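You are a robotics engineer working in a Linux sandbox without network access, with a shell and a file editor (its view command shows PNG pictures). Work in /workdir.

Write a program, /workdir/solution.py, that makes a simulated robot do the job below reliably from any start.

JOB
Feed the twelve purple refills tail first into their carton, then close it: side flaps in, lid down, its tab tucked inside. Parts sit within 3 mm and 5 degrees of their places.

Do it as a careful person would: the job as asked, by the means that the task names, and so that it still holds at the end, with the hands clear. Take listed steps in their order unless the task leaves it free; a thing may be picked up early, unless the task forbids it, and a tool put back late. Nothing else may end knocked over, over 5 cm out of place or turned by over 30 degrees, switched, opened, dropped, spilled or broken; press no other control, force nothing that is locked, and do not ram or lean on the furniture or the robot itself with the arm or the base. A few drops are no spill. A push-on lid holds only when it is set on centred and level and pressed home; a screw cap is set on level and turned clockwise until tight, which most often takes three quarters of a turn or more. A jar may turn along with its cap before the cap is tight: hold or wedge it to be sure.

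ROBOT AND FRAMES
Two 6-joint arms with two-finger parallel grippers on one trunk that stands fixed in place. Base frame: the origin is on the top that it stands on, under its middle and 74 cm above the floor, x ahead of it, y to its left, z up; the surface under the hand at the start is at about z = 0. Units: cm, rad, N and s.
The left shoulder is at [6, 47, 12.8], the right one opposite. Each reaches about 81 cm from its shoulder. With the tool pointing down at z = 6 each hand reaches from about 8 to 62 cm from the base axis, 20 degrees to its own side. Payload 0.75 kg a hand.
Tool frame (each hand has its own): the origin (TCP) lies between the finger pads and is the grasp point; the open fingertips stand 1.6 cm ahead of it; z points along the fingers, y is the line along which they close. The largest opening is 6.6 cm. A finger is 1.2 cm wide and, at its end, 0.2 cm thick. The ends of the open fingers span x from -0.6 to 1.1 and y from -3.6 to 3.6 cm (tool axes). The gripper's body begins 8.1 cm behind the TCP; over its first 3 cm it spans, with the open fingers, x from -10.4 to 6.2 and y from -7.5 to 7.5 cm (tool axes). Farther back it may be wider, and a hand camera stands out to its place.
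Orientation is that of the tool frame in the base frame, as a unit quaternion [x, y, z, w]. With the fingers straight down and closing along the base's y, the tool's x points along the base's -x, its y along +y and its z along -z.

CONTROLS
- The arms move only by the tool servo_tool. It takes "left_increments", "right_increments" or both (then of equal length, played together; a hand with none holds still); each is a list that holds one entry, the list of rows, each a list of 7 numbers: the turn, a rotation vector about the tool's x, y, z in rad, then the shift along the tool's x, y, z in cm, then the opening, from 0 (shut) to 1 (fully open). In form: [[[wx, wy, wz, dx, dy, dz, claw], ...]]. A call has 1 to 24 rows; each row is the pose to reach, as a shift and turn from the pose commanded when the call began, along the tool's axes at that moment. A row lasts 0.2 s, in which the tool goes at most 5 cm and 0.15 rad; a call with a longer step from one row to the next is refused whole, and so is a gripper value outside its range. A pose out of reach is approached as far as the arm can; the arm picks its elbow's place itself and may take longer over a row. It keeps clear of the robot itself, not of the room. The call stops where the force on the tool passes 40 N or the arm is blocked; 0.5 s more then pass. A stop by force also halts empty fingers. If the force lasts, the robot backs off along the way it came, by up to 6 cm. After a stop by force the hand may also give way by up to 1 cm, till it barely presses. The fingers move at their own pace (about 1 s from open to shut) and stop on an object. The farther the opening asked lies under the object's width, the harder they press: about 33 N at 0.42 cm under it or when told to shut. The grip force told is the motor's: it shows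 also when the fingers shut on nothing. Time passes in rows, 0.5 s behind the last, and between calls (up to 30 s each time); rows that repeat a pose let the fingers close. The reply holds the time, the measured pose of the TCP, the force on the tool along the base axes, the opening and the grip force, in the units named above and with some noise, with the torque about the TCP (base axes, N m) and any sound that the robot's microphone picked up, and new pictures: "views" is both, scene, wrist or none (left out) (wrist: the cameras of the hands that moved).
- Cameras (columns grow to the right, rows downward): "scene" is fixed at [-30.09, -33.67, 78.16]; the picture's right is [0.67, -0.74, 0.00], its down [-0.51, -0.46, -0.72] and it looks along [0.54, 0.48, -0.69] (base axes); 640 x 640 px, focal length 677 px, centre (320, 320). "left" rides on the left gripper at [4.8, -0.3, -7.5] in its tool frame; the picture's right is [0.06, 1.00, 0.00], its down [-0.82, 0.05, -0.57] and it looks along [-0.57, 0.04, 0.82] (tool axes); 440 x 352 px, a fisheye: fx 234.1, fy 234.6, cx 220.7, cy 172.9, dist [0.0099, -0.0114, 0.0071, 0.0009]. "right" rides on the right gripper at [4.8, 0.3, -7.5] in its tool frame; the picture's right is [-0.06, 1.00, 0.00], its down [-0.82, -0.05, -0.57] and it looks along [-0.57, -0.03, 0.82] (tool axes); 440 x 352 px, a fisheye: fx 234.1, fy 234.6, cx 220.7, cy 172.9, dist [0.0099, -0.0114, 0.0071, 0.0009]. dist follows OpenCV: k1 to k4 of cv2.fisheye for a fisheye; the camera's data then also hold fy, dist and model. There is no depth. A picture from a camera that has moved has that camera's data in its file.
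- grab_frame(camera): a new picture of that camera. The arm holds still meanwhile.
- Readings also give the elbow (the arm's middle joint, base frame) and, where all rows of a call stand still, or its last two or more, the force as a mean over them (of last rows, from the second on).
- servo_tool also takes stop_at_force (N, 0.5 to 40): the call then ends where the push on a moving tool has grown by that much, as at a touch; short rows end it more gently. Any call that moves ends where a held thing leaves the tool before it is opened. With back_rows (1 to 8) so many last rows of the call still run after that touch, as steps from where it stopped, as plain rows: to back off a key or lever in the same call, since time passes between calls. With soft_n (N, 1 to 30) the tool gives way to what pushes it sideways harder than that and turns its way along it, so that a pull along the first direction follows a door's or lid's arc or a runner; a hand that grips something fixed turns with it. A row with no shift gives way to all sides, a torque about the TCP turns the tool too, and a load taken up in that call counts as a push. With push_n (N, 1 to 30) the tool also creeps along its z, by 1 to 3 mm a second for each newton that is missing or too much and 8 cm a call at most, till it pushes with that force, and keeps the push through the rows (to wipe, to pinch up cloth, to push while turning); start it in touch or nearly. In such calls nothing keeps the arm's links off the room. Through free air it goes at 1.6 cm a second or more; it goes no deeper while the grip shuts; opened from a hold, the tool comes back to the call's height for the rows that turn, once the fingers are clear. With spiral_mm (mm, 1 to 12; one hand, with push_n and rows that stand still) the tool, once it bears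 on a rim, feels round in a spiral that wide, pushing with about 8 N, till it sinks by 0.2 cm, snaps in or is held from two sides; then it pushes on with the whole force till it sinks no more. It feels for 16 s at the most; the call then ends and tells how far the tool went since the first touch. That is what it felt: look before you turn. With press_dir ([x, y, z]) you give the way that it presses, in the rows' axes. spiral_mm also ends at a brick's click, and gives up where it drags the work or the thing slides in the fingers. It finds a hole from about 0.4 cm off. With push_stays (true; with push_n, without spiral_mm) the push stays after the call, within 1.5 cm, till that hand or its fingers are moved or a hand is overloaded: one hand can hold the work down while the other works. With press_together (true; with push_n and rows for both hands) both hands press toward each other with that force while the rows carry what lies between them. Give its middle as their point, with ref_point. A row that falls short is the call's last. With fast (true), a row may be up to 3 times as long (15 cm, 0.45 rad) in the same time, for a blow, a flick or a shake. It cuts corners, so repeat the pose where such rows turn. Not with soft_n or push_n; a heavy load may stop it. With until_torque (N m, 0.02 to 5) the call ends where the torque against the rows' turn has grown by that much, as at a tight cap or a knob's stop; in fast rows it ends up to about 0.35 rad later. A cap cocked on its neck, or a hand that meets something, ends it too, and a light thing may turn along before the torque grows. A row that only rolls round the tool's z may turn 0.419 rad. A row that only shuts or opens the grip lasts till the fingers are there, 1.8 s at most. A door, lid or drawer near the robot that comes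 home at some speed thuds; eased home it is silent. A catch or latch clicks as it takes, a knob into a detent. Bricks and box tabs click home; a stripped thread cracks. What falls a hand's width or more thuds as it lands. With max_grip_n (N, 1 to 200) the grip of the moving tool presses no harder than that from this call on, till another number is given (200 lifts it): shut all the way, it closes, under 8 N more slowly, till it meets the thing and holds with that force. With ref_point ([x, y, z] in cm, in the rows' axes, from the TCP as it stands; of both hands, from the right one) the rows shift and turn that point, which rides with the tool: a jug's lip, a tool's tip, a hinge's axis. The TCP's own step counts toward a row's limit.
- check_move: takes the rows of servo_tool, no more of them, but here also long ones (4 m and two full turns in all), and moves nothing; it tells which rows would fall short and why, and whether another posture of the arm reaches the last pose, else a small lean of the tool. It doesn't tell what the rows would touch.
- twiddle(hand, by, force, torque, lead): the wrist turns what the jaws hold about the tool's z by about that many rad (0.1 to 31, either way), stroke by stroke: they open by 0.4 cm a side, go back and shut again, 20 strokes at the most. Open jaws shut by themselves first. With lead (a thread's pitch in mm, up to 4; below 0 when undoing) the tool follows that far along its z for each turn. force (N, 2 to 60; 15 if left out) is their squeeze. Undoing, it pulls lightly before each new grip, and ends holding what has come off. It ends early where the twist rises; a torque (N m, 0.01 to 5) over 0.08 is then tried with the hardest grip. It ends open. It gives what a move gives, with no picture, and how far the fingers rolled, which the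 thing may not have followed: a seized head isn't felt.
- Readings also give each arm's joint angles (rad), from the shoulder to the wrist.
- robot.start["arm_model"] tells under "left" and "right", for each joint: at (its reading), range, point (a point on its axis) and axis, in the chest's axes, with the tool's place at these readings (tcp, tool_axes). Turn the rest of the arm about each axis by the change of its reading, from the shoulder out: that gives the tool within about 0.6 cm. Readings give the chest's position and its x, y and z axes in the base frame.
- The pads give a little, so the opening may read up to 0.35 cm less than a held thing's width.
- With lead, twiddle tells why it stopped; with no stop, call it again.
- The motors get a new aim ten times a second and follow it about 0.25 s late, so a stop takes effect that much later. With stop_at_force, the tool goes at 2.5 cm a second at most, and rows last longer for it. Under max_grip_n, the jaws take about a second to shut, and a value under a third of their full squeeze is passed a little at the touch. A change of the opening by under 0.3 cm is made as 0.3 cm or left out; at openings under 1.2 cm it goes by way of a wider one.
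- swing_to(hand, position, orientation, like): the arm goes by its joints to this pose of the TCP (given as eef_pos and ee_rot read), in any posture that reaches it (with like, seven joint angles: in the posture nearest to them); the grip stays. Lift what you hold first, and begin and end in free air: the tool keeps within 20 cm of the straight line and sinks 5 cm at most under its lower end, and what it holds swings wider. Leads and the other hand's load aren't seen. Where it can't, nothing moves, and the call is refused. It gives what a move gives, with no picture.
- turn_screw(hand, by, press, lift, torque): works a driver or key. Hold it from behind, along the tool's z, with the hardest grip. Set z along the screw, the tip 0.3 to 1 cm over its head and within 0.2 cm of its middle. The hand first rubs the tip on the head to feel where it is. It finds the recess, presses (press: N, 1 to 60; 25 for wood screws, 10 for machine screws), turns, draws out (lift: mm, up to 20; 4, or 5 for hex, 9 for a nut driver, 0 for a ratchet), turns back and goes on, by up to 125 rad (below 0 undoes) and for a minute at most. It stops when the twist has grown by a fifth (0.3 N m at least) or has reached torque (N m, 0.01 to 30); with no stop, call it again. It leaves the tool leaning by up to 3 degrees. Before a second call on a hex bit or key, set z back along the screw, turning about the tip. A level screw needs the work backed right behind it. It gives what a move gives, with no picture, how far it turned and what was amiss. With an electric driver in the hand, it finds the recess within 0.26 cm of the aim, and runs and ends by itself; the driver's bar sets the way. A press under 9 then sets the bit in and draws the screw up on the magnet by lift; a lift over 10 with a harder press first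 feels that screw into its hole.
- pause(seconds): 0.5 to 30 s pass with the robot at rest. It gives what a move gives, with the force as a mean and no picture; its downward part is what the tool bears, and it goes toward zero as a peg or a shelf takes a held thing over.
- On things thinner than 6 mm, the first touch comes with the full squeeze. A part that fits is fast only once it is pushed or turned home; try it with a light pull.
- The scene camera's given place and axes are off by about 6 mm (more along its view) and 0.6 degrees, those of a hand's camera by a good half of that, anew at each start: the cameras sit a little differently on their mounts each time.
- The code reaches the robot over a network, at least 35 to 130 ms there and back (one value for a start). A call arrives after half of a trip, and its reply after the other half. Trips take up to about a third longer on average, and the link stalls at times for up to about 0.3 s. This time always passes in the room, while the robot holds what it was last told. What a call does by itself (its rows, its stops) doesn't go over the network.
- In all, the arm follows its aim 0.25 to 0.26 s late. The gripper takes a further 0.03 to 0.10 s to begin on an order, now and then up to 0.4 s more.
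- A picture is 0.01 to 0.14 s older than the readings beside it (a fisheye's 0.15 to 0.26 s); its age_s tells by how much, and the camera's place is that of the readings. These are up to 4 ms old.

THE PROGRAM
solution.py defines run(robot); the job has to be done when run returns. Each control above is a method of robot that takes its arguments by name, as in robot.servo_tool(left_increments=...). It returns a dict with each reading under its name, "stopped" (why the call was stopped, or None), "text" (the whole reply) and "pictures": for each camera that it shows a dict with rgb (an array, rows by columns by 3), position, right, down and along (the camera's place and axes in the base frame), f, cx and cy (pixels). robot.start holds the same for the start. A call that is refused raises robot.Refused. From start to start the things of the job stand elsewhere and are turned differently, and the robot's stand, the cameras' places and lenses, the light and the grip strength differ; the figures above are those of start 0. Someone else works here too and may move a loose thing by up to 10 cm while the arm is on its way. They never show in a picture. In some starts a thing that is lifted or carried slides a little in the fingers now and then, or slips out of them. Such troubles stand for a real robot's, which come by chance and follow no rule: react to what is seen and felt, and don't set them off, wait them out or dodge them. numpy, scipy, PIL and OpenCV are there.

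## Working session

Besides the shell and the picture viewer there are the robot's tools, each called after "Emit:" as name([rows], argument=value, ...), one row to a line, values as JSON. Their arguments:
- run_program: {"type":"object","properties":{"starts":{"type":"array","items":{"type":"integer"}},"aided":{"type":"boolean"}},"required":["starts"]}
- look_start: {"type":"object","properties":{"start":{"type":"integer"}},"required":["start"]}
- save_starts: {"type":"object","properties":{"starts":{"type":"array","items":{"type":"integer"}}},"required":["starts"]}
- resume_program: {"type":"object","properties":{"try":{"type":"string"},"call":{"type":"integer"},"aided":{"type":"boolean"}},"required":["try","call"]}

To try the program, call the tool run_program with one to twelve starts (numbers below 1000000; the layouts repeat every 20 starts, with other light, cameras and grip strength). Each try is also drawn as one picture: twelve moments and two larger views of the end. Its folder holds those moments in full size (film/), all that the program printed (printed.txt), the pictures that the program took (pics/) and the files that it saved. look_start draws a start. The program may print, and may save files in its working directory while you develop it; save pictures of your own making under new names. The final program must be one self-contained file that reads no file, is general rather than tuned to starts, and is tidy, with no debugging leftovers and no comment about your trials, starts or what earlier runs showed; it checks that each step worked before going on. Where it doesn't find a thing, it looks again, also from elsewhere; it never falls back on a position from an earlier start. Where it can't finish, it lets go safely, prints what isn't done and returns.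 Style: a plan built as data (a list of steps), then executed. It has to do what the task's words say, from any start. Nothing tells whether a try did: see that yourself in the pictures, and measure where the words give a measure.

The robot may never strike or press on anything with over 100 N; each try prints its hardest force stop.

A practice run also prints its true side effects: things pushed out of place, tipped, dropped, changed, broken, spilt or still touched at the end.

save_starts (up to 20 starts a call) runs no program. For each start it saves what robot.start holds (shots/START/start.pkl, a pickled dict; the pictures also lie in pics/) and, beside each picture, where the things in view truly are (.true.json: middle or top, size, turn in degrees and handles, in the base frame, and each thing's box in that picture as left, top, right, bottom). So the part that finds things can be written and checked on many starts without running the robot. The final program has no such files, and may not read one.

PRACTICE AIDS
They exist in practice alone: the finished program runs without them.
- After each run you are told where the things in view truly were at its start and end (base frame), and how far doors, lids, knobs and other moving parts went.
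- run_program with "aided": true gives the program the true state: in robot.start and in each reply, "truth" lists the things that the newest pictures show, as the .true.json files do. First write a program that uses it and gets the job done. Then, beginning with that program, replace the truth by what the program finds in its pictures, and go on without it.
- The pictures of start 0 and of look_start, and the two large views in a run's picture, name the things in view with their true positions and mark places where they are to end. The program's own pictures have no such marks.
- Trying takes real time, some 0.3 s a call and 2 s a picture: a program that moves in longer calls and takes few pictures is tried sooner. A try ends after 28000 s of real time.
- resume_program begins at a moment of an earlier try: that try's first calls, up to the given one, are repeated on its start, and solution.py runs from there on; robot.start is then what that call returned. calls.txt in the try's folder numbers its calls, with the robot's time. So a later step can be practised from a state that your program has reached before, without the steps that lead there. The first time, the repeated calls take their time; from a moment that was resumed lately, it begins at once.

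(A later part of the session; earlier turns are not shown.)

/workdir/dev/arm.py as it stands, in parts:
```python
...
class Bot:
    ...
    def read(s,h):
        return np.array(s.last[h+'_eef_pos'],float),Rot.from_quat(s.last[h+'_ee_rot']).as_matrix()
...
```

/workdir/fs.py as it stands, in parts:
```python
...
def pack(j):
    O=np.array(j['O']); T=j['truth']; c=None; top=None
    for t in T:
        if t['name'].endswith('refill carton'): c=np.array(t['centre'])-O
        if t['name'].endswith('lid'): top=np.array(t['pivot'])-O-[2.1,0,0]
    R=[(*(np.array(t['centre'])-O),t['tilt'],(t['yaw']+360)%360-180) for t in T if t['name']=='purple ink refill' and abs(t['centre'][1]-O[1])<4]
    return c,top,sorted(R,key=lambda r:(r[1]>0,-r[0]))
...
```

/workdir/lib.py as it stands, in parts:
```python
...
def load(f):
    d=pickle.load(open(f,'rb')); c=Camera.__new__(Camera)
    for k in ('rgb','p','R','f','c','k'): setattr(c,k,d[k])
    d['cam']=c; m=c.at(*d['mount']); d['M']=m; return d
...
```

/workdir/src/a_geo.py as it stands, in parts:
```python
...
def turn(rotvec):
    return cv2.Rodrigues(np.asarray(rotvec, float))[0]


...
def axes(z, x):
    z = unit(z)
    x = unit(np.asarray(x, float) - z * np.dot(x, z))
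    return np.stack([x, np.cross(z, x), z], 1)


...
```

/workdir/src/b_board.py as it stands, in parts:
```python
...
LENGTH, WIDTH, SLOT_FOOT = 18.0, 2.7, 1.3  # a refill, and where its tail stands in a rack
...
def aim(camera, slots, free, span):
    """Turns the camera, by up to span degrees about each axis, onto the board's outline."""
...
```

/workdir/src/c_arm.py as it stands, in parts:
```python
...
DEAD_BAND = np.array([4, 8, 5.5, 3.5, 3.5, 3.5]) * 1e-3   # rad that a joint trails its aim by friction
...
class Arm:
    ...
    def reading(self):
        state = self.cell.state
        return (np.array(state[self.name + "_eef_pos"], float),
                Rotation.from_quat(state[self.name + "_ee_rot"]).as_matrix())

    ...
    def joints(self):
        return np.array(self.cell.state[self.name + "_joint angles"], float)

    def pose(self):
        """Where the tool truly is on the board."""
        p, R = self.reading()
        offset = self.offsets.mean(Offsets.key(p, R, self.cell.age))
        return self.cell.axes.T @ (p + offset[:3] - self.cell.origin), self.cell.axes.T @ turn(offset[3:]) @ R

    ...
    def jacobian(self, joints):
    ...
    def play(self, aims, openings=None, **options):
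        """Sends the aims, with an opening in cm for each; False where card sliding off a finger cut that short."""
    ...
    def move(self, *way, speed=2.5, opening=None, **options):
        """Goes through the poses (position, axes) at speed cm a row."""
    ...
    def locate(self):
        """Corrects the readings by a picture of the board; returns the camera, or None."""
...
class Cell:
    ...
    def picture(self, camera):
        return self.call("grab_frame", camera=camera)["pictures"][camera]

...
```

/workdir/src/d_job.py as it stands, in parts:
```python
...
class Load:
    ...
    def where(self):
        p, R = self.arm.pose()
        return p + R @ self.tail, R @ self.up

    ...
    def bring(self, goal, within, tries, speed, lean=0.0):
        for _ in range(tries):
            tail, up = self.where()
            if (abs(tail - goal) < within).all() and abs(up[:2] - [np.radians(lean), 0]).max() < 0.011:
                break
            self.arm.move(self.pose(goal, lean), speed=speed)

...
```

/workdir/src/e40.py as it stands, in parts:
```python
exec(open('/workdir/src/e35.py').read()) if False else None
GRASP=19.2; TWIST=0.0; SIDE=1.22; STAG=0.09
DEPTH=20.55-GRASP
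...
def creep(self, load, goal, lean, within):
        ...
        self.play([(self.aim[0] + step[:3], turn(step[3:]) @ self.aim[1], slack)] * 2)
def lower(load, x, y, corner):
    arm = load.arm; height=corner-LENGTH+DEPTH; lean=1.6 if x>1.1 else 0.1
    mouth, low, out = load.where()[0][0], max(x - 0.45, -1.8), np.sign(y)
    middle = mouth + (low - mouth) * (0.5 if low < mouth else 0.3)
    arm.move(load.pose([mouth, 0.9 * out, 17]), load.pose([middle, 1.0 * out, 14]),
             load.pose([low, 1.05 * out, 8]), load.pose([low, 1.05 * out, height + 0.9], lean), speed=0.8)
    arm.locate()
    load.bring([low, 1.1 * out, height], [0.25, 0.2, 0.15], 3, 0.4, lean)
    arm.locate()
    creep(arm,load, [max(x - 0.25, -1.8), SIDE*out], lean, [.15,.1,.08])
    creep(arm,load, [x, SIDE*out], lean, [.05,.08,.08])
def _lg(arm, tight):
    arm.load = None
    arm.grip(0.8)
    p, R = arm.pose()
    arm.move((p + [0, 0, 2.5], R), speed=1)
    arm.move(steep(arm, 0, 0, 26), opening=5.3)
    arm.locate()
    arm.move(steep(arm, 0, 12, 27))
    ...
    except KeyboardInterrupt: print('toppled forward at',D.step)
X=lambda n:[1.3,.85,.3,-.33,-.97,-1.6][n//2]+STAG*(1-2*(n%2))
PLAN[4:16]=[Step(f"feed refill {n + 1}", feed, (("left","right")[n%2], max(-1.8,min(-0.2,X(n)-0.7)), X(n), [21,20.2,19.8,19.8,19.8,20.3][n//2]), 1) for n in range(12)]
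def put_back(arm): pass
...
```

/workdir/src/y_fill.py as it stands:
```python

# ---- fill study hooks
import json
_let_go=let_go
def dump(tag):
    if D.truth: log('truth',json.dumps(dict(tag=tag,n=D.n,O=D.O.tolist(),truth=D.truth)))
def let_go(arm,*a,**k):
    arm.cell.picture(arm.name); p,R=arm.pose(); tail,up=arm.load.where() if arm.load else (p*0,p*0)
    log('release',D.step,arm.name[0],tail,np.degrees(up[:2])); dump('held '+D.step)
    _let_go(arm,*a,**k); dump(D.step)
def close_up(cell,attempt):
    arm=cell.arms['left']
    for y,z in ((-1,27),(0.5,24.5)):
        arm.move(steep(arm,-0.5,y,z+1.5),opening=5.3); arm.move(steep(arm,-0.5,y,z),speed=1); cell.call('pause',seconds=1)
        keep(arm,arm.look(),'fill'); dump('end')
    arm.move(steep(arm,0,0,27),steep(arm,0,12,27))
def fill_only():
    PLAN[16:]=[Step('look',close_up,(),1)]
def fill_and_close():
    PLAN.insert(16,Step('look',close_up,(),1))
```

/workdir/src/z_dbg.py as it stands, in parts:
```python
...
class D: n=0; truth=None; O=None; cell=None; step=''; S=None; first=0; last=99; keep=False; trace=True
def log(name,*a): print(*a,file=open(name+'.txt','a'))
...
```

Emit:
run_program(starts=[1021,3013,1384], aided=true)

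```text
start 1021: the program ran to its end; ended at 557 s after 452 calls; force stops 0; side effects: none; picture: runs/057_start1021/film.png
truly, at the start (base frame, cm): purple ink refill middle [14.8, 14.0, 10.3], turned 180.0 degrees; purple ink refill middle [22.8, 14.0, 10.3], turned 180.0 degrees; purple ink refill middle [14.8, 18.5, 10.3], turned 180.0 degrees; purple ink refill middle [22.8, 18.5, 10.3], turned 180.0 degrees; purple ink refill middle [14.8, 23.0, 10.3], turned 180.0 degrees; purple ink refill middle [22.8, 23.0, 10.3], turned 180.0 degrees; purple ink refill middle [14.8, -13.0, 10.3], turned 180.0 degrees; purple ink refill middle [22.8, -13.0, 10.3], turned 180.0 degrees; purple ink refill middle [14.8, -17.5, 10.3], turned 180.0 degrees; purple ink refill middle [22.8, -17.5, 10.3], turned 180.0 degrees; purple ink refill middle [14.8, -22.0, 10.3], turned 180.0 degrees; purple ink refill middle [22.8, -22.0, 10.3], turned 180.0 degrees; purple ink carton tuck tab middle [23.4, 0.5, 24.1], turned to 12.0 degrees (shut 100.0, open 0.0); purple ink carton lid middle [22.0, 0.5, 21.7], turned to 122.0 degrees (shut 0.0, open 150.0); purple ink carton left flap middle [19.0, 3.6, 21.1], turned to 112.0 degrees (shut 0.0, open 140.0); purple ink carton right flap middle [19.0, -2.7, 21.0], turned to 118.0 degrees (shut 0.0, open 140.0)
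truly, at the end (base frame, cm): purple ink refill middle [18.6, -0.6, 10.5], turned -177.0 degrees; purple ink refill middle [18.0, -0.6, 10.5], turned -177.0 degrees; purple ink refill middle [19.7, -0.8, 10.5], turned 179.0 degrees; purple ink refill middle [19.2, -0.7, 10.5], turned 180.0 degrees; purple ink refill middle [20.7, -0.8, 10.5], turned 179.0 degrees; purple ink refill middle [20.2, -0.8, 10.5], turned 178.0 degrees; purple ink refill middle [18.3, 1.7, 10.5], turned 176.0 degrees; purple ink refill middle [16.9, 1.8, 10.5], turned -4.0 degrees; purple ink refill middle [19.5, 1.7, 10.5], turned 178.0 degrees; purple ink refill middle [19.0, 1.7, 10.5], turned 177.0 degrees; purple ink refill middle [20.5, 1.7, 10.5], turned 179.0 degrees; purple ink refill middle [20.0, 1.7, 10.5], turned 178.0 degrees; purple ink carton left flap middle [19.0, 3.6, 21.1], turned to 114.2 degrees (shut 0.0, open 140.0); purple ink carton right flap middle [18.9, -2.7, 21.0], turned to 118.1 degrees (shut 0.0, open 140.0); purple ink carton tuck tab middle [23.4, 0.4, 24.2], turned to 12.0 degrees (shut 100.0, open 0.0); purple ink carton lid middle [22.0, 0.4, 21.7], turned to 121.1 degrees (shut 0.0, open 150.0)
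truly, parts that move: purple ink carton tuck tab turns from 100 (shut) to 0 (open) degrees: 12 at the start, 12 to 12 on the way, 12 at the end; purple ink carton lid turns from 0 (shut) to 150 (open) degrees: 122 at the start, 121.1 to 123.1 on the way, 121.1 at the end; purple ink carton left flap turns from 0 (shut) to 140 (open) degrees: 112 at the start, 112 to 114.2 on the way, 114.2 at the end; purple ink carton right flap turns from 0 (shut) to 140 (open) degrees: 118 at the start, 118 to 118.1 on the way, 118.1 at the end
Done: twelve refills are in the carton, and it is closed.
lef 114.2 lid 121.1 rig 118.1 tuc 12 [2. 0.]

start 3013: the program ran to its end; ended at 621 s after 526 calls; force stops 0; side effects: none; picture: runs/057_start3013/film.png
truly, at the start (base frame, cm): purple ink refill middle [14.8, 9.0, 10.3], turned 180.0 degrees; purple ink refill middle [22.8, 9.0, 10.3], turned 180.0 degrees; purple ink refill middle [14.8, 13.5, 10.3], turned 180.0 degrees; purple ink refill middle [22.8, 13.5, 10.3], turned 180.0 degrees; purple ink refill middle [14.8, 18.0, 10.3], turned 180.0 degrees; purple ink refill middle [22.8, 18.0, 10.3], turned 180.0 degrees; purple ink refill middle [14.8, -18.0, 10.3], turned 180.0 degrees; purple ink refill middle [22.8, -18.0, 10.3], turned 180.0 degrees; purple ink refill middle [14.8, -22.5, 10.3], turned 180.0 degrees; purple ink refill middle [22.8, -22.5, 10.3], turned 180.0 degrees; purple ink refill middle [14.8, -27.0, 10.3], turned 180.0 degrees; purple ink refill middle [22.8, -27.0, 10.3], turned 180.0 degrees; purple ink carton tuck tab middle [23.4, -4.5, 24.1], turned to 12.0 degrees (shut 100.0, open 0.0); purple ink carton right flap middle [19.0, -7.7, 21.0], turned to 118.0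 degrees (shut 0.0, open 140.0); purple ink carton lid middle [22.0, -4.5, 21.7], turned to 122.0 degrees (shut 0.0, open 150.0); purple ink carton left flap middle [19.0, -1.4, 21.1], turned to 112.0 degrees (shut 0.0, open 140.0)
truly, at the end (base frame, cm): purple ink refill middle [18.5, -5.7, 10.5], turned -180.0 degrees; purple ink refill middle [17.9, -5.6, 10.5], turned -177.0 degrees; purple ink refill middle [19.7, -5.7, 10.5], turned 180.0 degrees; purple ink refill middle [19.2, -5.4, 10.5], turned -179.0 degrees; purple ink refill middle [20.7, -5.7, 10.5], turned 177.0 degrees; purple ink refill middle [20.2, -5.7, 10.5], turned 179.0 degrees; purple ink refill middle [18.2, -3.2, 10.5], turned -179.0 degrees; purple ink refill middle [17.0, -3.2, 10.5], turned -1.0 degrees; purple ink refill middle [19.5, -3.2, 10.5], turned 180.0 degrees; purple ink refill middle [18.8, -3.3, 10.5], turned -179.0 degrees; purple ink refill middle [20.5, -3.2, 10.5], turned 180.0 degrees; purple ink refill middle [20.0, -3.2, 10.5], turned 180.0 degrees; purple ink carton left flap middle [18.9, -1.3, 21.0], turned to 115.7 degrees (shut 0.0, open 140.0); purple ink carton right flap middle [18.9, -7.6, 21.0], turned to 118.1 degrees (shut 0.0, open 140.0); purple ink carton tuck tab middle [23.2, -4.4, 24.2], turned to 12.0 degrees (shut 100.0, open 0.0); purple ink carton lid middle [21.9, -4.4, 21.7], turned to 119.8 degrees (shut 0.0, open 150.0)
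truly, parts that move: purple ink carton tuck tab turns from 100 (shut) to 0 (open) degrees: 12 at the start, 12 to 12 on the way, 12 at the end; purple ink carton right flap turns from 0 (shut) to 140 (open) degrees: 118 at the start, 118 to 118.1 on the way, 118.1 at the end; purple ink carton lid turns from 0 (shut) to 150 (open) degrees: 122 at the start, 119.8 to 122.6 on the way, 119.8 at the end; purple ink carton left flap turns from 0 (shut) to 140 (open) degrees: 112 at the start, 112 to 115.7 on the way, 115.7 at the end
Done: twelve refills are in the carton, and it is closed.
lef 115.7 lid 119.8 rig 118.1 tuc 12 [2.  0.1]

start 1384: the program ran to its end; ended at 581 s after 469 calls; force stops 0; side effects: none; picture: runs/057_start1384/film.png
truly, at the start (base frame, cm): purple ink refill middle [14.8, 14.0, 10.3], turned -180.0 degrees; purple ink refill middle [22.8, 14.0, 10.3], turned -180.0 degrees; purple ink refill middle [14.8, 18.5, 10.3], turned -180.0 degrees; purple ink refill middle [22.8, 18.5, 10.3], turned -180.0 degrees; purple ink refill middle [14.8, 23.0, 10.3], turned -180.0 degrees; purple ink refill middle [22.8, 23.0, 10.3], turned -180.0 degrees; purple ink refill middle [14.8, -13.0, 10.3], turned -180.0 degrees; purple ink refill middle [22.8, -13.0, 10.3], turned -180.0 degrees; purple ink refill middle [14.8, -17.5, 10.3], turned -180.0 degrees; purple ink refill middle [22.8, -17.5, 10.3], turned -180.0 degrees; purple ink refill middle [14.8, -22.0, 10.3], turned -180.0 degrees; purple ink refill middle [22.8, -22.0, 10.3], turned -180.0 degrees; purple ink carton tuck tab middle [23.4, 0.5, 24.1], turned to 12.0 degrees (shut 100.0, open 0.0); purple ink carton lid middle [22.0, 0.5, 21.7], turned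 to 122.0 degrees (shut 0.0, open 150.0); purple ink carton right flap middle [19.0, -2.7, 21.0], turned to 118.0 degrees (shut 0.0, open 140.0); purple ink carton left flap middle [18.9, 3.6, 21.1], turned to 112.0 degrees (shut 0.0, open 140.0)
truly, at the end (base frame, cm): purple ink refill middle [18.4, -0.7, 10.5], turned 179.0 degrees; purple ink refill middle [17.9, -0.7, 10.5], turned -178.0 degrees; purple ink refill middle [19.7, -0.6, 10.5], turned -179.0 degrees; purple ink refill middle [19.1, -0.7, 10.5], turned 179.0 degrees; purple ink refill middle [20.7, -0.8, 10.5], turned 177.0 degrees; purple ink refill middle [20.2, -0.6, 10.5], turned 176.0 degrees; purple ink refill middle [18.1, 1.7, 10.5], turned 180.0 degrees; purple ink refill middle [17.6, 1.8, 10.5], turned 178.0 degrees; purple ink refill middle [19.4, 1.7, 10.5], turned 176.0 degrees; purple ink refill middle [18.8, 1.7, 10.5], turned 179.0 degrees; purple ink refill middle [20.5, 1.8, 10.5], turned -179.0 degrees; purple ink refill middle [20.0, 1.7, 10.5], turned 178.0 degrees; purple ink carton left flap middle [19.0, 3.6, 21.1], turned to 112.1 degrees (shut 0.0, open 140.0); purple ink carton right flap middle [18.9, -2.6, 21.0], turned to 118.1 degrees (shut 0.0, open 140.0); purple ink carton tuck tab middle [23.3, 0.5, 24.2], turned to 12.0 degrees (shut 100.0, open 0.0); purple ink carton lid middle [22.0, 0.5, 21.7], turned to 120.3 degrees (shut 0.0, open 150.0)
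truly, parts that move: purple ink carton tuck tab turns from 100 (shut) to 0 (open) degrees: 12 at the start, 12 to 12 on the way, 12 at the end; purple ink carton lid turns from 0 (shut) to 150 (open) degrees: 122 at the start, 120.3 to 122 on the way, 120.3 at the end; purple ink carton right flap turns from 0 (shut) to 140 (open) degrees: 118 at the start, 118 to 118.1 on the way, 118.1 at the end; purple ink carton left flap turns from 0 (shut) to 140 (open) degrees: 112 at the start, 112 to 112.1 on the way, 112.1 at the end
Done: twelve refills are in the carton, and it is closed.
lef 112.1 lid 120.3 rig 118.1 tuc 12 [2.1 0. ]
```

```bash
cd /workdir; python3 fs.py held runs/057* | cut -c1-200
```

```text
057_start1021
   held l [ 1.43 -1.27  4.54] [1.55 0.53] ['1.8,-1.2,13.5|88+12']
  1  t-0.0,-0.1 L 1.7,1.3|87+1 R 
   held r [1.25 1.18 4.25] [ 1.34 -0.17] ['1.4,1.2,13.2|89-1']
  2  t-0.0,0.0 L 1.8,1.2|87+0 R 1.6,1.2|87-4
   held l [ 0.97 -1.27  3.55] [-0.01  0.31] ['1.0,-1.3,12.6|90+46']
  3  t-0.0,0.0 L 1.9,1.3|88+0 0.8,1.3|-176 R 1.7,1.2|87-2
   held r [0.76 1.22 3.67] [ 0.32 -0.24] ['0.8,1.2,12.6|90-28']
  4  t-0.0,0.0 L 1.9,1.3|88+0 1.4,1.2|87+2 R 1.7,1.2|87-2 1.1,1.2|86-6
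   held l [ 0.43 -1.29  3.39] [-0.05  0.46] ['0.4,-1.3,12.4|90+61']
  5  t-0.0,-0.1 L 1.9,1.3|88+0 1.4,1.3|87+2 0.8,1.3|86+5 R 1.7,1.1|87-2 1.2,1.1|87-5
   held r [0.17 1.28 3.43] [ 0.1  -0.15] ['0.2,1.2,12.3|90-23']
  6 c0.1,0.0 t-0.0,0.0 L 1.4,1.3|87-1 0.8,1.3|87+0 R 1.7,1.2|88+1 1.2,1.2|87-2 0.1,1.2|-1
   held l [-0.25 -1.28  3.22] [0.07 0.21] ['-0.2,-1.3,12.2|90-98']
  7  t-0.0,-0.1 L 2.0,1.3|88-1 1.5,1.3|87-1 0.9,1.4|87+0 -0.2,1.3|+0 R 1.7,1.1|88+1 1.2,1.2|87-2 0.6,1.1|87-1
   held r [-0.46  1.21  3.32] [-0.15  0.03] ['-0.5,1.3,12.3|90-86']
  8  t-0.0,0.0 L 2.0,1.2|88-1 1.4,1.2|87-1 0.9,1.2|87+0 0.4,1.1|86+0 R 1.7,1.3|88+1 1.2,1.3|87-2 0.7,1.3|86-1 0.1,1.2|85-6
   held l [-0.85 -1.23  3.33] [0.09 0.41] ['-0.9,-1.2,12.4|90+62']
  9  t-0.0,-0.1 L 1.9,1.4|88+0 1.4,1.3|87-1 0.9,1.4|87+0 0.4,1.3|86+1 -1.0,1.2|-175 R 1.7,1.1|88+0 1.2,1.2|87-1 0.7,1.1|86-1 0.1,1.1|85-5
   held r [-1.06  1.17  3.17] [-0.05 -0.05] ['-1.1,1.2,12.1|90-84']
  10  t-0.0,0.0 L 1.9,1.3|88-1 1.4,1.2|87-2 0.9,1.2|87-1 0.4,1.2|86-1 -0.2,1.1|86+3 R 1.7,1.2|88-1 1.2,1.3|87-2 0.7,1.3|86-2 0.1,1.3|86-3 -1.1,1.3|-3
   held l [-1.47 -1.2   3.58] [ 0.02 -0.12] ['-1.5,-1.2,12.5|90-71']
  11  t-0.1,-0.1 L 1.9,1.3|88-1 1.4,1.3|87-1 0.9,1.4|87+0 0.4,1.3|86+0 -0.1,1.2|85+4 -1.6,1.2|-176 R 1.7,1.1|88-1 1.2,1.2|87-1 0.7,1.2|86-1 0.1,1.1|85-3 -0.5,1.1|85-3
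   held r [-1.71  1.18  3.55] [ 0.2  -0.13] ['-1.7,1.2,12.6|90-34']
  12 c0.0,0.0 t-0.1,0.0 L 1.4,1.3|87-2 0.9,1.3|87-1 0.4,1.2|86+0 -0.2,1.1|85+3 -0.8,1.1|85+3 R 1.7,1.2|88-1 1.2,1.2|87-2 0.7,1.2|86-2 0.2,1.2|85-3 -0.5,1.2|85-4 -1.9,1.3|+176
  end c0.0,0.0 t-0.1,0.0 L 1.4,1.3|87-2 0.9,1.3|87-1 0.4,1.2|86+0 -0.2,1.1|85+3 -0.8,1.1|85+3 R 1.7,1.2|88-1 1.2,1.2|87-2 0.7,1.2|86-2 0.2,1.2|85-3 -0.5,1.2|85-4 -1.9,1.3|+176
  end  t-0.1,0.0 L 1.9,1.3|88-1 1.4,1.3|87-2 0.9,1.3|87-1 0.4,1.2|86+0 -0.2,1.1|85+3 -0.8,1.1|85+3 R 1.7,1.2|88-1 1.2,1.2|87-2 0.7,1.2|86-2 0.2,1.2|85-3 -0.5,1.2|85-4 -1.9,1.3|+176
057_start1384
   held l [ 1.35 -1.24  4.8 ] [1.88 0.65] ['1.7,-1.2,13.7|88+25']
  1  t-0.0,-0.1 L 1.5,1.3|+0 R 
   held r [1.2  1.28 4.95] [ 1.65 -0.74] ['1.4,1.2,13.9|88-18']
  2  t-0.0,0.1 L 1.9,1.2|88+0 R 1.7,1.3|87-3
   held l [ 0.96 -1.21  3.59] [0.09 0.07] ['1.0,-1.1,12.5|90-73']
  3  t-0.0,-0.1 L 2.0,1.3|88-1 0.9,1.2|+0 R 1.7,1.1|87-3
   held r [0.79 1.21 3.51] [-0.19 -0.24] ['0.7,1.2,12.4|90-114']
  4  t-0.0,0.0 L 2.0,1.3|88-1 1.4,1.1|88-1 R 1.7,1.2|88-2 0.7,1.3|-3
   held l [ 0.44 -1.25  3.2 ] [0.15 0.35] ['0.5,-1.2,12.2|90+80']
  5  t-0.0,-0.1 L 2.0,1.3|89-1 1.4,1.2|88-3 0.5,1.2|+4 R 1.8,1.2|88+1 1.2,1.2|88-1
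   held r [0.24 1.16 3.56] [ 0.05 -0.34] ['0.3,1.1,12.4|90-66']
  6  t-0.0,0.0 L 2.0,1.3|89-1 1.4,1.2|88-3 0.9,1.2|88+2 R 1.8,1.2|88+1 1.2,1.2|88-1 0.2,1.2|+174
   held l [-0.21 -1.26  3.34] [0.33 0.25] ['-0.1,-1.2,12.3|90+47']
  7  t-0.0,-0.1 L 2.0,1.3|89-2 1.4,1.2|88-2 0.9,1.2|88+3 -0.1,1.3|+0 R 1.8,1.2|88+1 1.2,1.1|88-1 0.6,1.1|88-4
   held r [-0.44  1.18  3.17] [-0.2  -0.16] ['-0.5,1.2,12.2|90-146']
  8  t-0.0,-0.1 L 2.0,1.3|89-2 1.4,1.2|88-2 0.9,1.2|88+3 -0.2,1.3|-179 R 1.8,1.2|88+1 1.2,1.1|88-1 0.6,1.1|88-4 -0.5,1.0|+0
   held l [-0.85 -1.28  3.37] [0.   0.28] ['-0.9,-1.2,12.3|90+82']
  9  t-0.0,-0.1 L 2.0,1.3|89-2 1.4,1.2|88-2 0.9,1.2|88+3 -0.1,1.3|-1 -1.0,1.3|-176 R 1.8,1.2|88+1 1.2,1.1|88-1 0.6,1.1|87-4 -0.5,1.0|-180
   held r [-1.04  1.22  3.31] [ 0.15 -0.44] ['-1.1,1.2,12.2|90-36']
  10  t-0.0,0.0 L 1.9,1.3|89-3 1.4,1.1|88-4 0.9,1.1|88+1 0.2,1.2|87+0 -0.4,1.2|87-1 R 1.8,1.3|88+1 1.2,1.2|88-2 0.6,1.2|87-4 -0.1,1.1|87-1 -1.1,1.2|-1
   held l [-1.48 -1.19  3.82] [-0.04 -0.02] ['-1.5,-1.3,12.8|90+90']
  11  t-0.0,-0.1 L 1.9,1.3|89-2 1.4,1.2|88-2 0.9,1.2|88+3 0.3,1.3|87+1 -0.4,1.3|87+1 -1.5,1.3|-177 R 1.7,1.2|88+2 1.2,1.2|88-1 0.6,1.1|87-3 -0.1,1.0|87+0 -0.7,1.1|87+0
   held r [-1.64  1.26  3.64] [-0.07 -0.21] ['-1.7,1.3,12.7|90-71']
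  12  t-0.0,0.0 L 1.9,1.3|89-3 1.4,1.1|88-4 0.9,1.1|88+1 0.3,1.2|87-1 -0.4,1.2|87-1 -0.9,1.2|87+2 R 1.7,1.3|88+1 1.2,1.2|88-2 0.6,1.2|87-4 0.0,1.2|87-1 -0.7,1.2|87+0 -1.2,1.3|86-2
  end  t-0.0,0.0 L 1.9,1.3|89-3 1.4,1.1|88-4 0.9,1.1|88+1 0.3,1.2|87-1 -0.4,1.2|87-1 -0.9,1.2|87+2 R 1.7,1.3|88+1 1.2,1.2|88-2 0.6,1.2|87-4 0.0,1.2|87-1 -0.7,1.2|87+0 -1.2,1.3|86-2
  end  t-0.0,0.0 L 1.9,1.3|89-3 1.4,1.1|88-4 0.9,1.1|88+1 0.3,1.2|87-1 -0.4,1.2|87-1 -0.9,1.2|87+2 R 1.7,1.3|88+1 1.2,1.2|88-2 0.6,1.2|87-4 0.0,1.2|87-1 -0.7,1.2|87+0 -1.2,1.3|86-2
057_start3013
   held l [ 1.41 -1.25  4.74] [1.33 0.36] ['1.6,-1.2,13.7|89+3']
  1  t-0.0,-0.1 L 1.9,1.3|88+0 R 
   held r [1.24 1.28 4.91] [ 1.39 -0.56] ['1.5,1.2,13.9|88+1']
  2  t-0.0,0.1 L 1.9,1.1|88+0 R 1.6,1.2|87-1
   held l [ 0.92 -1.26  3.65] [0.13 0.34] ['1.0,-1.2,12.6|90+169']
  3  t-0.0,-0.1 L 2.0,1.3|89-4 1.0,1.3|-3 R 1.7,1.2|89+2
   held r [0.69 1.37 3.76] [ 0.29 -0.27] ['0.8,1.3,12.5|90+10']
  4  t-0.0,0.1 L 2.0,1.1|89-4 1.5,1.2|88-2 R 1.7,1.3|88+2 0.6,1.3|+179
   held l [ 0.37 -1.28  3.48] [0.35 0.39] ['0.4,-1.3,12.5|90+49']
  5  t-0.0,-0.1 L 2.0,1.3|89-4 1.5,1.3|88-2 0.4,1.3|+2 R 1.7,1.2|88+2 0.7,1.2|-2
   held r [0.2  1.22 3.37] [ 0.12 -0.31] ['0.0,1.3,12.2|89-32']
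  6  t-0.0,0.1 L 2.0,1.1|89-4 1.5,1.2|88-2 0.9,1.2|87+1 R 1.8,1.3|88+2 1.2,1.3|87-1 0.5,1.2|86-3
   held l [-0.23 -1.2   3.2 ] [0.18 0.45] ['-0.2,-1.1,12.2|90-35']
  7  t-0.0,-0.1 L 2.0,1.3|89-4 1.4,1.3|88-2 0.9,1.3|87-1 -0.2,1.1|+0 R 1.7,1.2|88+1 1.2,1.2|87+0 0.6,1.2|87+0
   held r [-0.41  1.17  3.14] [0.1  0.06] ['-0.4,1.2,11.7|90+36']
  8  t-0.0,0.1 L 1.9,1.1|89-4 1.4,1.2|88-2 0.9,1.2|87-1 0.3,0.9|87+0 R 1.7,1.3|88+1 1.2,1.4|88+0 0.7,1.3|87+0 -0.5,1.2|+0
   held l [-0.88 -1.29  3.49] [0.19 0.47] ['-0.9,-1.3,12.5|90+67']
  9  t-0.0,-0.1 L 2.0,1.3|89-4 1.4,1.3|88-3 0.9,1.3|87-1 0.4,1.1|87+0 -0.9,1.3|-1 R 1.7,1.2|88+1 1.2,1.2|88+0 0.7,1.2|87+0 0.0,1.0|87+0
   held r [-1.09  1.25  3.52] [-0.02 -0.64] ['-1.2,1.2,12.5|90-75']
  10  t-0.0,0.0 L 2.0,1.2|89-3 1.5,1.2|88-2 1.0,1.2|87-1 0.5,0.9|87+1 -0.2,1.2|87+1 R 1.8,1.3|89+0 1.3,1.3|88+0 0.8,1.3|87+0 0.1,1.2|87+1 -1.1,1.3|-178
   held l [-1.5  -1.29  3.73] [0.09 0.5 ] ['-1.5,-1.2,12.7|90+96']
  11  t-0.1,-0.1 L 1.9,1.3|89-3 1.4,1.3|88-1 0.9,1.3|87+0 0.4,1.1|87+1 -0.2,1.3|86+2 -1.5,1.3|+0 R 1.7,1.2|89+0 1.2,1.2|88+0 0.7,1.2|87+0 0.0,1.0|87+2 -0.6,1.1|86+1
   held r [-1.69  1.23  4.01] [ 0.05 -0.35] ['-1.8,1.2,13.0|90-59']
  12  t-0.1,0.1 L 1.9,1.2|89-3 1.4,1.2|88-1 0.9,1.2|87+0 0.4,0.9|87+1 -0.3,1.2|87+0 -0.9,1.1|87+3 R 1.7,1.3|89+0 1.2,1.3|88+0 0.7,1.3|87+0 0.0,1.2|87+1 -0.6,1.3|87+1 -1.8,1.3|+179
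  end  t-0.1,0.1 L 1.9,1.2|89-3 1.4,1.2|88-1 0.9,1.2|87+0 0.4,0.9|87+1 -0.3,1.2|87+0 -0.9,1.1|87+3 R 1.7,1.3|89+0 1.2,1.3|88+0 0.7,1.3|87+0 0.0,1.2|87+1 -0.6,1.3|87+1 -1.8,1.3|+179
  end  t-0.1,0.1 L 1.9,1.2|89-3 1.4,1.2|88-1 0.9,1.2|87+0 0.4,0.9|87+1 -0.3,1.2|87+0 -0.9,1.1|87+3 R 1.7,1.3|89+0 1.2,1.3|88+0 0.7,1.3|87+0 0.0,1.2|87+1 -0.6,1.3|87+1 -1.8,1.3|+179
```

```bash
cd /workdir; cat > fu.py <<'EOF'
# per dump: the held refill and the front-most three standing ones
import sys,json,numpy as np
from fs import pack
for d in sys.argv[1:]:
    print(d[5:])
    for j in map(json.loads,open(d+'/truth.txt')):
        c,top,R=pack(j); H=[r for r in R if r[2]>11]; S=sorted([r for r in R if r[2]<=11],key=lambda r:r[0])[:4]
        f=lambda r:'%.1f,%+.1f|%s'%(r[0],r[1],'U' if r[3]==90 else r[3])
        print('  %-9s'%j['tag'].replace('feed refill ',''),'t%.1f,%.1f'%tuple(top[:2]) if top is not None else '',' '.join('[%s z%.1f]'%(f(r),r[2]-10.5) for r in H),' '.join(map(f,S)))
EOF
python3 fu.py runs/057_start1021 runs/057_start3013 | grep -v "end"; sed -n 40,75p runs/057_start3013/creep.txt
```

```text
057_start1021
  held 1    t-0.0,-0.1 [1.8,-1.2|88 z3.0] 
  1         t-0.0,-0.1  1.7,-1.3|87
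  held 2    t-0.0,0.0 [1.4,+1.2|89 z2.7] 1.8,-1.2|87
  2         t-0.0,0.0  1.6,+1.2|87 1.8,-1.2|87
  held 3    t-0.0,0.0 [1.0,-1.3|U z2.1] 1.7,+1.2|87 1.9,-1.3|88
  3         t-0.0,0.0  0.8,-1.3|U 1.7,+1.2|87 1.9,-1.3|88
  held 4    t-0.0,0.0 [0.8,+1.2|U z2.1] 1.4,-1.2|87 1.7,+1.2|87 1.9,-1.3|88
  4         t-0.0,0.0  1.1,+1.2|86 1.4,-1.2|87 1.7,+1.2|87 1.9,-1.3|88
  held 5    t-0.0,-0.1 [0.4,-1.3|U z1.9] 1.1,+1.1|87 1.4,-1.3|87 1.7,+1.1|87 1.9,-1.4|88
  5         t-0.0,-0.1  0.8,-1.3|86 1.2,+1.1|87 1.4,-1.3|87 1.7,+1.1|87
  held 6    t-0.0,0.0 [0.2,+1.2|U z1.8] 0.8,-1.3|87 1.2,+1.2|87 1.4,-1.3|87 1.7,+1.2|88
  6         t-0.0,0.0  0.1,+1.2|U 0.8,-1.3|87 1.2,+1.2|87 1.4,-1.3|87
  held 7    t-0.0,-0.1 [-0.2,-1.3|U z1.7] 0.6,+1.1|87 0.9,-1.4|87 1.2,+1.2|87 1.5,-1.3|87
  7         t-0.0,-0.1  -0.2,-1.3|U 0.6,+1.1|87 0.9,-1.4|87 1.2,+1.2|87
  held 8    t-0.0,0.1 [-0.5,+1.3|U z1.8] -0.1,-1.1|89 0.7,+1.3|87 0.9,-1.2|87 1.2,+1.3|87
  8         t-0.0,0.0  0.1,+1.2|85 0.4,-1.1|86 0.7,+1.3|86 0.9,-1.2|87
  held 9    t-0.0,-0.1 [-0.9,-1.2|U z1.9] 0.1,+1.1|85 0.4,-1.3|86 0.7,+1.1|86 0.9,-1.4|87
  9         t-0.0,-0.1  -1.0,-1.2|U 0.1,+1.1|85 0.4,-1.3|86 0.7,+1.1|86
  held 10   t-0.0,0.0 [-1.1,+1.2|U z1.6] -0.2,-1.1|86 0.1,+1.3|86 0.4,-1.2|86 0.7,+1.3|86
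  10        t-0.0,0.0  -1.1,+1.3|U -0.2,-1.1|86 0.1,+1.3|86 0.4,-1.2|86
  held 11   t-0.1,-0.1 [-1.5,-1.2|U z2.0] -0.5,+1.1|85 -0.1,-1.2|85 0.1,+1.1|85 0.4,-1.3|86
  11        t-0.1,-0.1  -1.6,-1.2|U -0.5,+1.1|85 -0.1,-1.2|85 0.1,+1.1|85
  held 12   t-0.1,0.0 [-1.7,+1.2|U z2.1] -0.8,-1.1|85 -0.5,+1.2|85 -0.2,-1.1|85 0.2,+1.2|85
  12        t-0.1,0.0  -1.9,+1.3|U -0.8,-1.1|85 -0.5,+1.2|85 -0.2,-1.1|85
057_start3013
  held 1    t-0.0,-0.1 [1.6,-1.2|89 z3.2] 
  1         t-0.0,-0.1  1.9,-1.3|88
  held 2    t-0.0,0.1 [1.5,+1.2|88 z3.4] 1.9,-1.1|88
  2         t-0.0,0.1  1.6,+1.2|87 1.9,-1.1|88
  held 3    t-0.0,-0.1 [1.0,-1.2|U z2.1] 1.7,+1.2|89 2.0,-1.3|89
  3         t-0.0,-0.1  1.0,-1.3|U 1.7,+1.2|89 2.0,-1.3|89
  held 4    t-0.0,0.1 [0.8,+1.3|U z2.0] 1.5,-1.2|88 1.7,+1.3|88 2.0,-1.1|89
  4         t-0.0,0.1  0.6,+1.3|U 1.5,-1.2|88 1.7,+1.3|88 2.0,-1.1|89
  held 5    t-0.0,-0.1 [0.4,-1.3|U z2.0] 0.7,+1.2|U 1.5,-1.3|88 1.7,+1.2|88 2.0,-1.3|89
  5         t-0.0,-0.1  0.4,-1.3|U 0.7,+1.2|U 1.5,-1.3|88 1.7,+1.2|88
  held 6    t-0.0,0.1 [0.0,+1.3|89 z1.7] 0.4,-1.2|U 0.7,+1.4|U 1.5,-1.1|88 1.7,+1.3|88
  6         t-0.0,0.1  0.5,+1.2|86 0.9,-1.2|87 1.2,+1.3|87 1.5,-1.2|88
  held 7    t-0.0,-0.1 [-0.2,-1.1|U z1.7] 0.6,+1.2|87 0.9,-1.3|87 1.2,+1.2|87 1.4,-1.3|88
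  7         t-0.0,-0.1  -0.2,-1.1|U 0.6,+1.2|87 0.9,-1.3|87 1.2,+1.2|87
  held 8    t-0.0,0.1 [-0.4,+1.2|U z1.2] 0.3,-0.9|87 0.7,+1.3|87 0.9,-1.2|87 1.2,+1.4|88
  8         t-0.0,0.1  -0.5,+1.2|U 0.3,-0.9|87 0.7,+1.3|87 0.9,-1.2|87
  held 9    t-0.0,-0.1 [-0.9,-1.3|U z2.0] 0.0,+1.0|87 0.4,-1.1|87 0.7,+1.2|87 0.9,-1.3|87
  9         t-0.0,-0.1  -0.9,-1.3|U 0.0,+1.0|87 0.4,-1.1|87 0.7,+1.2|87
  held 10   t-0.0,0.0 [-1.2,+1.2|U z2.0] -0.2,-1.2|87 0.1,+1.2|87 0.5,-0.9|87 0.8,+1.3|87
  10        t-0.0,0.0  -1.1,+1.3|U -0.2,-1.2|87 0.1,+1.2|87 0.5,-0.9|87
  held 11   t-0.1,-0.1 [-1.5,-1.2|U z2.2] -0.6,+1.1|86 -0.2,-1.3|86 0.0,+1.0|87 0.4,-1.1|87
  11        t-0.1,-0.1  -1.5,-1.3|U -0.6,+1.1|86 -0.2,-1.3|86 0.0,+1.0|87
  held 12   t-0.1,0.1 [-1.8,+1.2|U z2.5] -0.9,-1.1|87 -0.6,+1.3|87 -0.3,-1.2|87 0.0,+1.2|87
  12        t-0.1,0.1  -1.8,+1.3|U -0.9,-1.1|87 -0.6,+1.3|87 -0.3,-1.2|87
feed refill 4 1 [-0.12  0.21  0.1 ]
feed refill 4 2 [-0.1   0.21  0.08]
feed refill 4 3 [0.1  0.11 0.01]
feed refill 4 4 [ 0.06  0.32 -0.03]
feed refill 4 5 [ 0.16  0.12 -0.09]
feed refill 4 6 [ 0.11 -0.03 -0.03]
feed refill 4 0 [ 0.36 -0.03 -0.03]
feed refill 4 1 [ 0.36 -0.05 -0.03]
feed refill 4 2 [ 0.2  -0.14  0.03]
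feed refill 4 3 [ 0.13 -0.18  0.05]
feed refill 4 4 [-0.   -0.11  0.03]
feed refill 4 5 [ 0.01 -0.13 -0.01]
feed refill 4 6 [-0.2   0.2   0.05]
feed refill 4 7 [-0.11  0.19 -0.03]
feed refill 4 8 [ 0.04 -0.05 -0.12]
feed refill 4 9 [-0.04 -0.14  0.01]
feed refill 4 10 [-0.04  0.11  0.01]
feed refill 4 11 [ 0.07  0.04 -0.04]
feed refill 4 12 [ 0.11 -0.07 -0.03]
feed refill 4 13 [-0.09  0.16  0.08]
feed refill 4 14 [-0.09  0.06  0.07]
feed refill 4 15 [-0.08 -0.04  0.03]
feed refill 5 0 [ 0.12 -0.11  0.01]
feed refill 5 1 [ 0.16 -0.16 -0.  ]
feed refill 5 2 [-0.05 -0.1   0.1 ]
feed refill 5 3 [-0.02  0.06  0.05]
feed refill 5 0 [0.23 0.06 0.05]
feed refill 5 1 [0.11 0.03 0.01]
feed refill 5 2 [0.11 0.03 0.01]
feed refill 5 3 [ 0.07  0.08 -0.  ]
feed refill 5 4 [ 0.02  0.06 -0.06]
feed refill 6 0 [ 0.27  0.16 -0.04]
feed refill 6 1 [ 0.33  0.15 -0.05]
feed refill 6 2 [ 0.36  0.18 -0.07]
feed refill 6 3 [ 0.19  0.15 -0.07]
feed refill 6 4 [-0.    0.23  0.04]
```

```bash
cd /workdir; python3 - <<'EOF'
s=open('src/e40.py').read()
s=s.replace("exec(open('/workdir/src/e35.py').read()) if False else None\n","")
s=s.replace("TWIST=0.0; SIDE=1.22; STAG=0.09","TWIST=1.0; SIDE=1.42; STAG=0.1")
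a=s.index("def lower("); b=s.index("def _lg(")
s=s[:a]+'''def edge(self, load, x):
    for i in range(14):
        tail,up=load.where(); gap=x-tail[0]; log('creep',D.step,'edge',i,np.r_[gap,tail[1],np.degrees(up[0])])
        if gap<0.035: break
        J=self.jacobian(self.joints())[:,0]
        rate=(self.cell.axes.T@(J[:3]+np.cross(J[3:],self.reading()[1]@load.tail)))[0]
        change=min(gap*0.8,0.12)/rate
        slack=self.slack.copy(); slack[0]=DEAD_BAND[0]*np.sign(change)
        step=J*(change+0.5*(slack-self.slack)[0])
        self.play([(self.aim[0]+step[:3],turn(step[3:])@self.aim[1],slack)]*2)
def lower(load, x, y, corner):
    arm = load.arm; height=corner-LENGTH+DEPTH; lean=0.2
    mouth, low, out = load.where()[0][0], max(x - 0.55, -1.85), np.sign(y)
    middle = mouth + (low - mouth) * (0.5 if low < mouth else 0.3)
    arm.move(load.pose([mouth, 0.9 * out, 17]), load.pose([middle, 1.05 * out, 14]),
             load.pose([low, 1.15 * out, 8]), load.pose([low, 1.15 * out, height + 0.9], lean), speed=0.8)
    arm.locate(); dump('down')
    load.bring([low, 1.25 * out, height], [0.25, 0.2, 0.15], 3, 0.4, lean)
    arm.locate(); dump('bring')
    creep(arm,load, [max(x - 0.4, -1.95), SIDE*out], lean, [.14,.07,.08])
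    arm.cell.picture(arm.name); dump('creep')
    edge(arm,load,x)
'''+s[b:]
s=s.replace("[1.3,.85,.3,-.33,-.97,-1.6]","[1.58,.95,.33,-.31,-.95,-1.59]").replace("[21,20.2,19.8,19.8,19.8,20.3]","[20.7,20.0,19.75,19.75,19.75,20.25]")
open('src/e41.py','w').write(s)
EOF
./mk.sh a_geo.py b_board.py c_arm.py d_job.py z_dbg.py y_fill.py e41.py; python3 -c "import solution"
```

```text
(no output)
```

Emit:
run_program(starts=[1021,3013,1384], aided=true)

```text
start 1021: the program ran to its end; ended at 79 s after 67 calls; force stops 0; side effects: none; picture: runs/058_start1021/film.png
truly, at the start (base frame, cm): purple ink refill middle [14.8, 14.0, 10.3], turned 180.0 degrees; purple ink refill middle [22.8, 14.0, 10.3], turned 180.0 degrees; purple ink refill middle [14.8, 18.5, 10.3], turned 180.0 degrees; purple ink refill middle [22.8, 18.5, 10.3], turned 180.0 degrees; purple ink refill middle [14.8, 23.0, 10.3], turned 180.0 degrees; purple ink refill middle [22.8, 23.0, 10.3], turned 180.0 degrees; purple ink refill middle [14.8, -13.0, 10.3], turned 180.0 degrees; purple ink refill middle [22.8, -13.0, 10.3], turned 180.0 degrees; purple ink refill middle [14.8, -17.5, 10.3], turned 180.0 degrees; purple ink refill middle [22.8, -17.5, 10.3], turned 180.0 degrees; purple ink refill middle [14.8, -22.0, 10.3], turned 180.0 degrees; purple ink refill middle [22.8, -22.0, 10.3], turned 180.0 degrees; purple ink carton tuck tab middle [23.4, 0.5, 24.1], turned to 12.0 degrees (shut 100.0, open 0.0); purple ink carton lid middle [22.0, 0.5, 21.7], turned to 122.0 degrees (shut 0.0, open 150.0); purple ink carton left flap middle [19.0, 3.6, 21.1], turned to 112.0 degrees (shut 0.0, open 140.0); purple ink carton right flap middle [19.0, -2.7,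 21.0], turned to 118.0 degrees (shut 0.0, open 140.0)
truly, at the end (base frame, cm): purple ink refill middle [14.8, 14.0, 10.3], turned 132.0 degrees; purple ink refill middle [22.8, 14.0, 10.3], turned 132.0 degrees; purple ink refill middle [14.8, 18.5, 10.3], turned 132.0 degrees; purple ink refill middle [22.8, 18.5, 10.3], turned 132.0 degrees; purple ink refill middle [18.5, -0.8, 10.3], turned 0.0 degrees; purple ink refill middle [22.8, 23.0, 10.3], turned 132.0 degrees; purple ink refill middle [14.8, -13.0, 10.3], turned 133.0 degrees; purple ink refill middle [22.8, -13.0, 10.3], turned 133.0 degrees; purple ink refill middle [14.8, -17.5, 10.3], turned 133.0 degrees; purple ink refill middle [22.8, -17.5, 10.3], turned 133.0 degrees; purple ink refill middle [14.8, -22.0, 10.3], turned 133.0 degrees; purple ink refill middle [22.8, -22.0, 10.3], turned 133.0 degrees; purple ink carton left flap middle [18.9, 3.5, 21.1], turned to 112.0 degrees (shut 0.0, open 140.0); purple ink carton tuck tab middle [23.6, 0.4, 24.0], turned to 12.0 degrees (shut 100.0, open 0.0); purple ink carton lid middle [22.1, 0.4, 21.6], turned to 125.2 degrees (shut 0.0, open 150.0); purple ink carton right flap middle [18.9, -2.7, 21.0], turned to 118.0 degrees (shut 0.0, open 140.0)
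truly, parts that move: purple ink carton tuck tab turns from 100 (shut) to 0 (open) degrees: 12 at the start, 12 to 12 on the way, 12 at the end; purple ink carton lid turns from 0 (shut) to 150 (open) degrees: 122 at the start, 121.7 to 125.2 on the way, 125.2 at the end; purple ink carton left flap turns from 0 (shut) to 140 (open) degrees: 112 at the start, 112 to 112 on the way, 112 at the end; purple ink carton right flap turns from 0 (shut) to 140 (open) degrees: 118 at the start, 118 to 118 on the way, 118 at the end
toppled forward at feed refill 1

start 3013: the program ran to its end; ended at 82 s after 70 calls; force stops 0; side effects: none; picture: runs/058_start3013/film.png
truly, at the start (base frame, cm): purple ink refill middle [14.8, 9.0, 10.3], turned 180.0 degrees; purple ink refill middle [22.8, 9.0, 10.3], turned 180.0 degrees; purple ink refill middle [14.8, 13.5, 10.3], turned 180.0 degrees; purple ink refill middle [22.8, 13.5, 10.3], turned 180.0 degrees; purple ink refill middle [14.8, 18.0, 10.3], turned 180.0 degrees; purple ink refill middle [22.8, 18.0, 10.3], turned 180.0 degrees; purple ink refill middle [14.8, -18.0, 10.3], turned 180.0 degrees; purple ink refill middle [22.8, -18.0, 10.3], turned 180.0 degrees; purple ink refill middle [14.8, -22.5, 10.3], turned 180.0 degrees; purple ink refill middle [22.8, -22.5, 10.3], turned 180.0 degrees; purple ink refill middle [14.8, -27.0, 10.3], turned 180.0 degrees; purple ink refill middle [22.8, -27.0, 10.3], turned 180.0 degrees; purple ink carton tuck tab middle [23.4, -4.5, 24.1], turned to 12.0 degrees (shut 100.0, open 0.0); purple ink carton right flap middle [19.0, -7.7, 21.0], turned to 118.0 degrees (shut 0.0, open 140.0); purple ink carton lid middle [22.0, -4.5, 21.7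], turned to 122.0 degrees (shut 0.0, open 150.0); purple ink carton left flap middle [19.0, -1.4, 21.1], turned to 112.0 degrees (shut 0.0, open 140.0)
truly, at the end (base frame, cm): purple ink refill middle [14.8, 9.0, 10.3], turned 133.0 degrees; purple ink refill middle [22.8, 9.0, 10.3], turned 133.0 degrees; purple ink refill middle [14.8, 13.5, 10.3], turned 132.0 degrees; purple ink refill middle [22.8, 13.5, 10.3], turned 132.0 degrees; purple ink refill middle [18.5, -5.7, 10.3], turned 0.0 degrees; purple ink refill middle [22.8, 18.0, 10.3], turned 132.0 degrees; purple ink refill middle [14.8, -18.0, 10.3], turned 133.0 degrees; purple ink refill middle [22.8, -18.0, 10.3], turned 133.0 degrees; purple ink refill middle [14.8, -22.5, 10.3], turned 133.0 degrees; purple ink refill middle [22.8, -22.5, 10.3], turned 133.0 degrees; purple ink refill middle [14.8, -27.0, 10.3], turned 133.0 degrees; purple ink refill middle [22.8, -27.0, 10.3], turned 133.0 degrees; purple ink carton left flap middle [18.9, -1.5, 21.1], turned to 112.0 degrees (shut 0.0, open 140.0); purple ink carton tuck tab middle [23.5, -4.6, 24.1], turned to 12.0 degrees (shut 100.0, open 0.0); purple ink carton lid middle [22.1, -4.6, 21.7], turned to 123.5 degrees (shut 0.0, open 150.0); purple ink carton right flap middle [18.9, -7.7, 21.0], turned to 118.0 degrees (shut 0.0, open 140.0)
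truly, parts that move: purple ink carton tuck tab turns from 100 (shut) to 0 (open) degrees: 12 at the start, 12 to 12 on the way, 12 at the end; purple ink carton right flap turns from 0 (shut) to 140 (open) degrees: 118 at the start, 118 to 118 on the way, 118 at the end; purple ink carton lid turns from 0 (shut) to 150 (open) degrees: 122 at the start, 121.8 to 123.5 on the way, 123.5 at the end; purple ink carton left flap turns from 0 (shut) to 140 (open) degrees: 112 at the start, 112 to 112 on the way, 112 at the end
toppled forward at feed refill 1

start 1384: the program ran to its end; ended at 82 s after 68 calls; force stops 0; side effects: none; picture: runs/058_start1384/film.png
truly, at the start (base frame, cm): purple ink refill middle [14.8, 14.0, 10.3], turned -180.0 degrees; purple ink refill middle [22.8, 14.0, 10.3], turned -180.0 degrees; purple ink refill middle [14.8, 18.5, 10.3], turned -180.0 degrees; purple ink refill middle [22.8, 18.5, 10.3], turned -180.0 degrees; purple ink refill middle [14.8, 23.0, 10.3], turned -180.0 degrees; purple ink refill middle [22.8, 23.0, 10.3], turned -180.0 degrees; purple ink refill middle [14.8, -13.0, 10.3], turned -180.0 degrees; purple ink refill middle [22.8, -13.0, 10.3], turned -180.0 degrees; purple ink refill middle [14.8, -17.5, 10.3], turned -180.0 degrees; purple ink refill middle [22.8, -17.5, 10.3], turned -180.0 degrees; purple ink refill middle [14.8, -22.0, 10.3], turned -180.0 degrees; purple ink refill middle [22.8, -22.0, 10.3], turned -180.0 degrees; purple ink carton tuck tab middle [23.4, 0.5, 24.1], turned to 12.0 degrees (shut 100.0, open 0.0); purple ink carton lid middle [22.0, 0.5, 21.7], turned to 122.0 degrees (shut 0.0, open 150.0); purple ink carton right flap middle [19.0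, -2.7, 21.0], turned to 118.0 degrees (shut 0.0, open 140.0); purple ink carton left flap middle [18.9, 3.6, 21.1], turned to 112.0 degrees (shut 0.0, open 140.0)
truly, at the end (base frame, cm): purple ink refill middle [14.8, 14.0, 10.3], turned 87.0 degrees; purple ink refill middle [22.8, 14.0, 10.3], turned 87.0 degrees; purple ink refill middle [14.8, 18.5, 10.3], turned 87.0 degrees; purple ink refill middle [22.8, 18.5, 10.3], turned 87.0 degrees; purple ink refill middle [18.6, -0.8, 10.3], turned 0.0 degrees; purple ink refill middle [22.8, 23.0, 10.3], turned 87.0 degrees; purple ink refill middle [14.8, -13.0, 10.3], turned 88.0 degrees; purple ink refill middle [22.8, -13.0, 10.3], turned 88.0 degrees; purple ink refill middle [14.8, -17.5, 10.3], turned 88.0 degrees; purple ink refill middle [22.8, -17.5, 10.3], turned 88.0 degrees; purple ink refill middle [14.8, -22.0, 10.3], turned 89.0 degrees; purple ink refill middle [22.8, -22.0, 10.3], turned 89.0 degrees; purple ink carton left flap middle [18.9, 3.5, 21.1], turned to 112.0 degrees (shut 0.0, open 140.0); purple ink carton tuck tab middle [23.5, 0.4, 24.0], turned to 12.0 degrees (shut 100.0, open 0.0); purple ink carton lid middle [22.1, 0.4, 21.6], turned to 124.2 degrees (shut 0.0, open 150.0); purple ink carton right flap middle [18.9, -2.7, 21.0], turned to 118.0 degrees (shut 0.0, open 140.0)
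truly, parts that move: purple ink carton tuck tab turns from 100 (shut) to 0 (open) degrees: 12 at the start, 12 to 12 on the way, 12 at the end; purple ink carton lid turns from 0 (shut) to 150 (open) degrees: 122 at the start, 121.7 to 124.2 on the way, 124.2 at the end; purple ink carton right flap turns from 0 (shut) to 140 (open) degrees: 118 at the start, 118 to 118 on the way, 118 at the end; purple ink carton left flap turns from 0 (shut) to 140 (open) degrees: 112 at the start, 112 to 112 on the way, 112 at the end
toppled forward at feed refill 1
```

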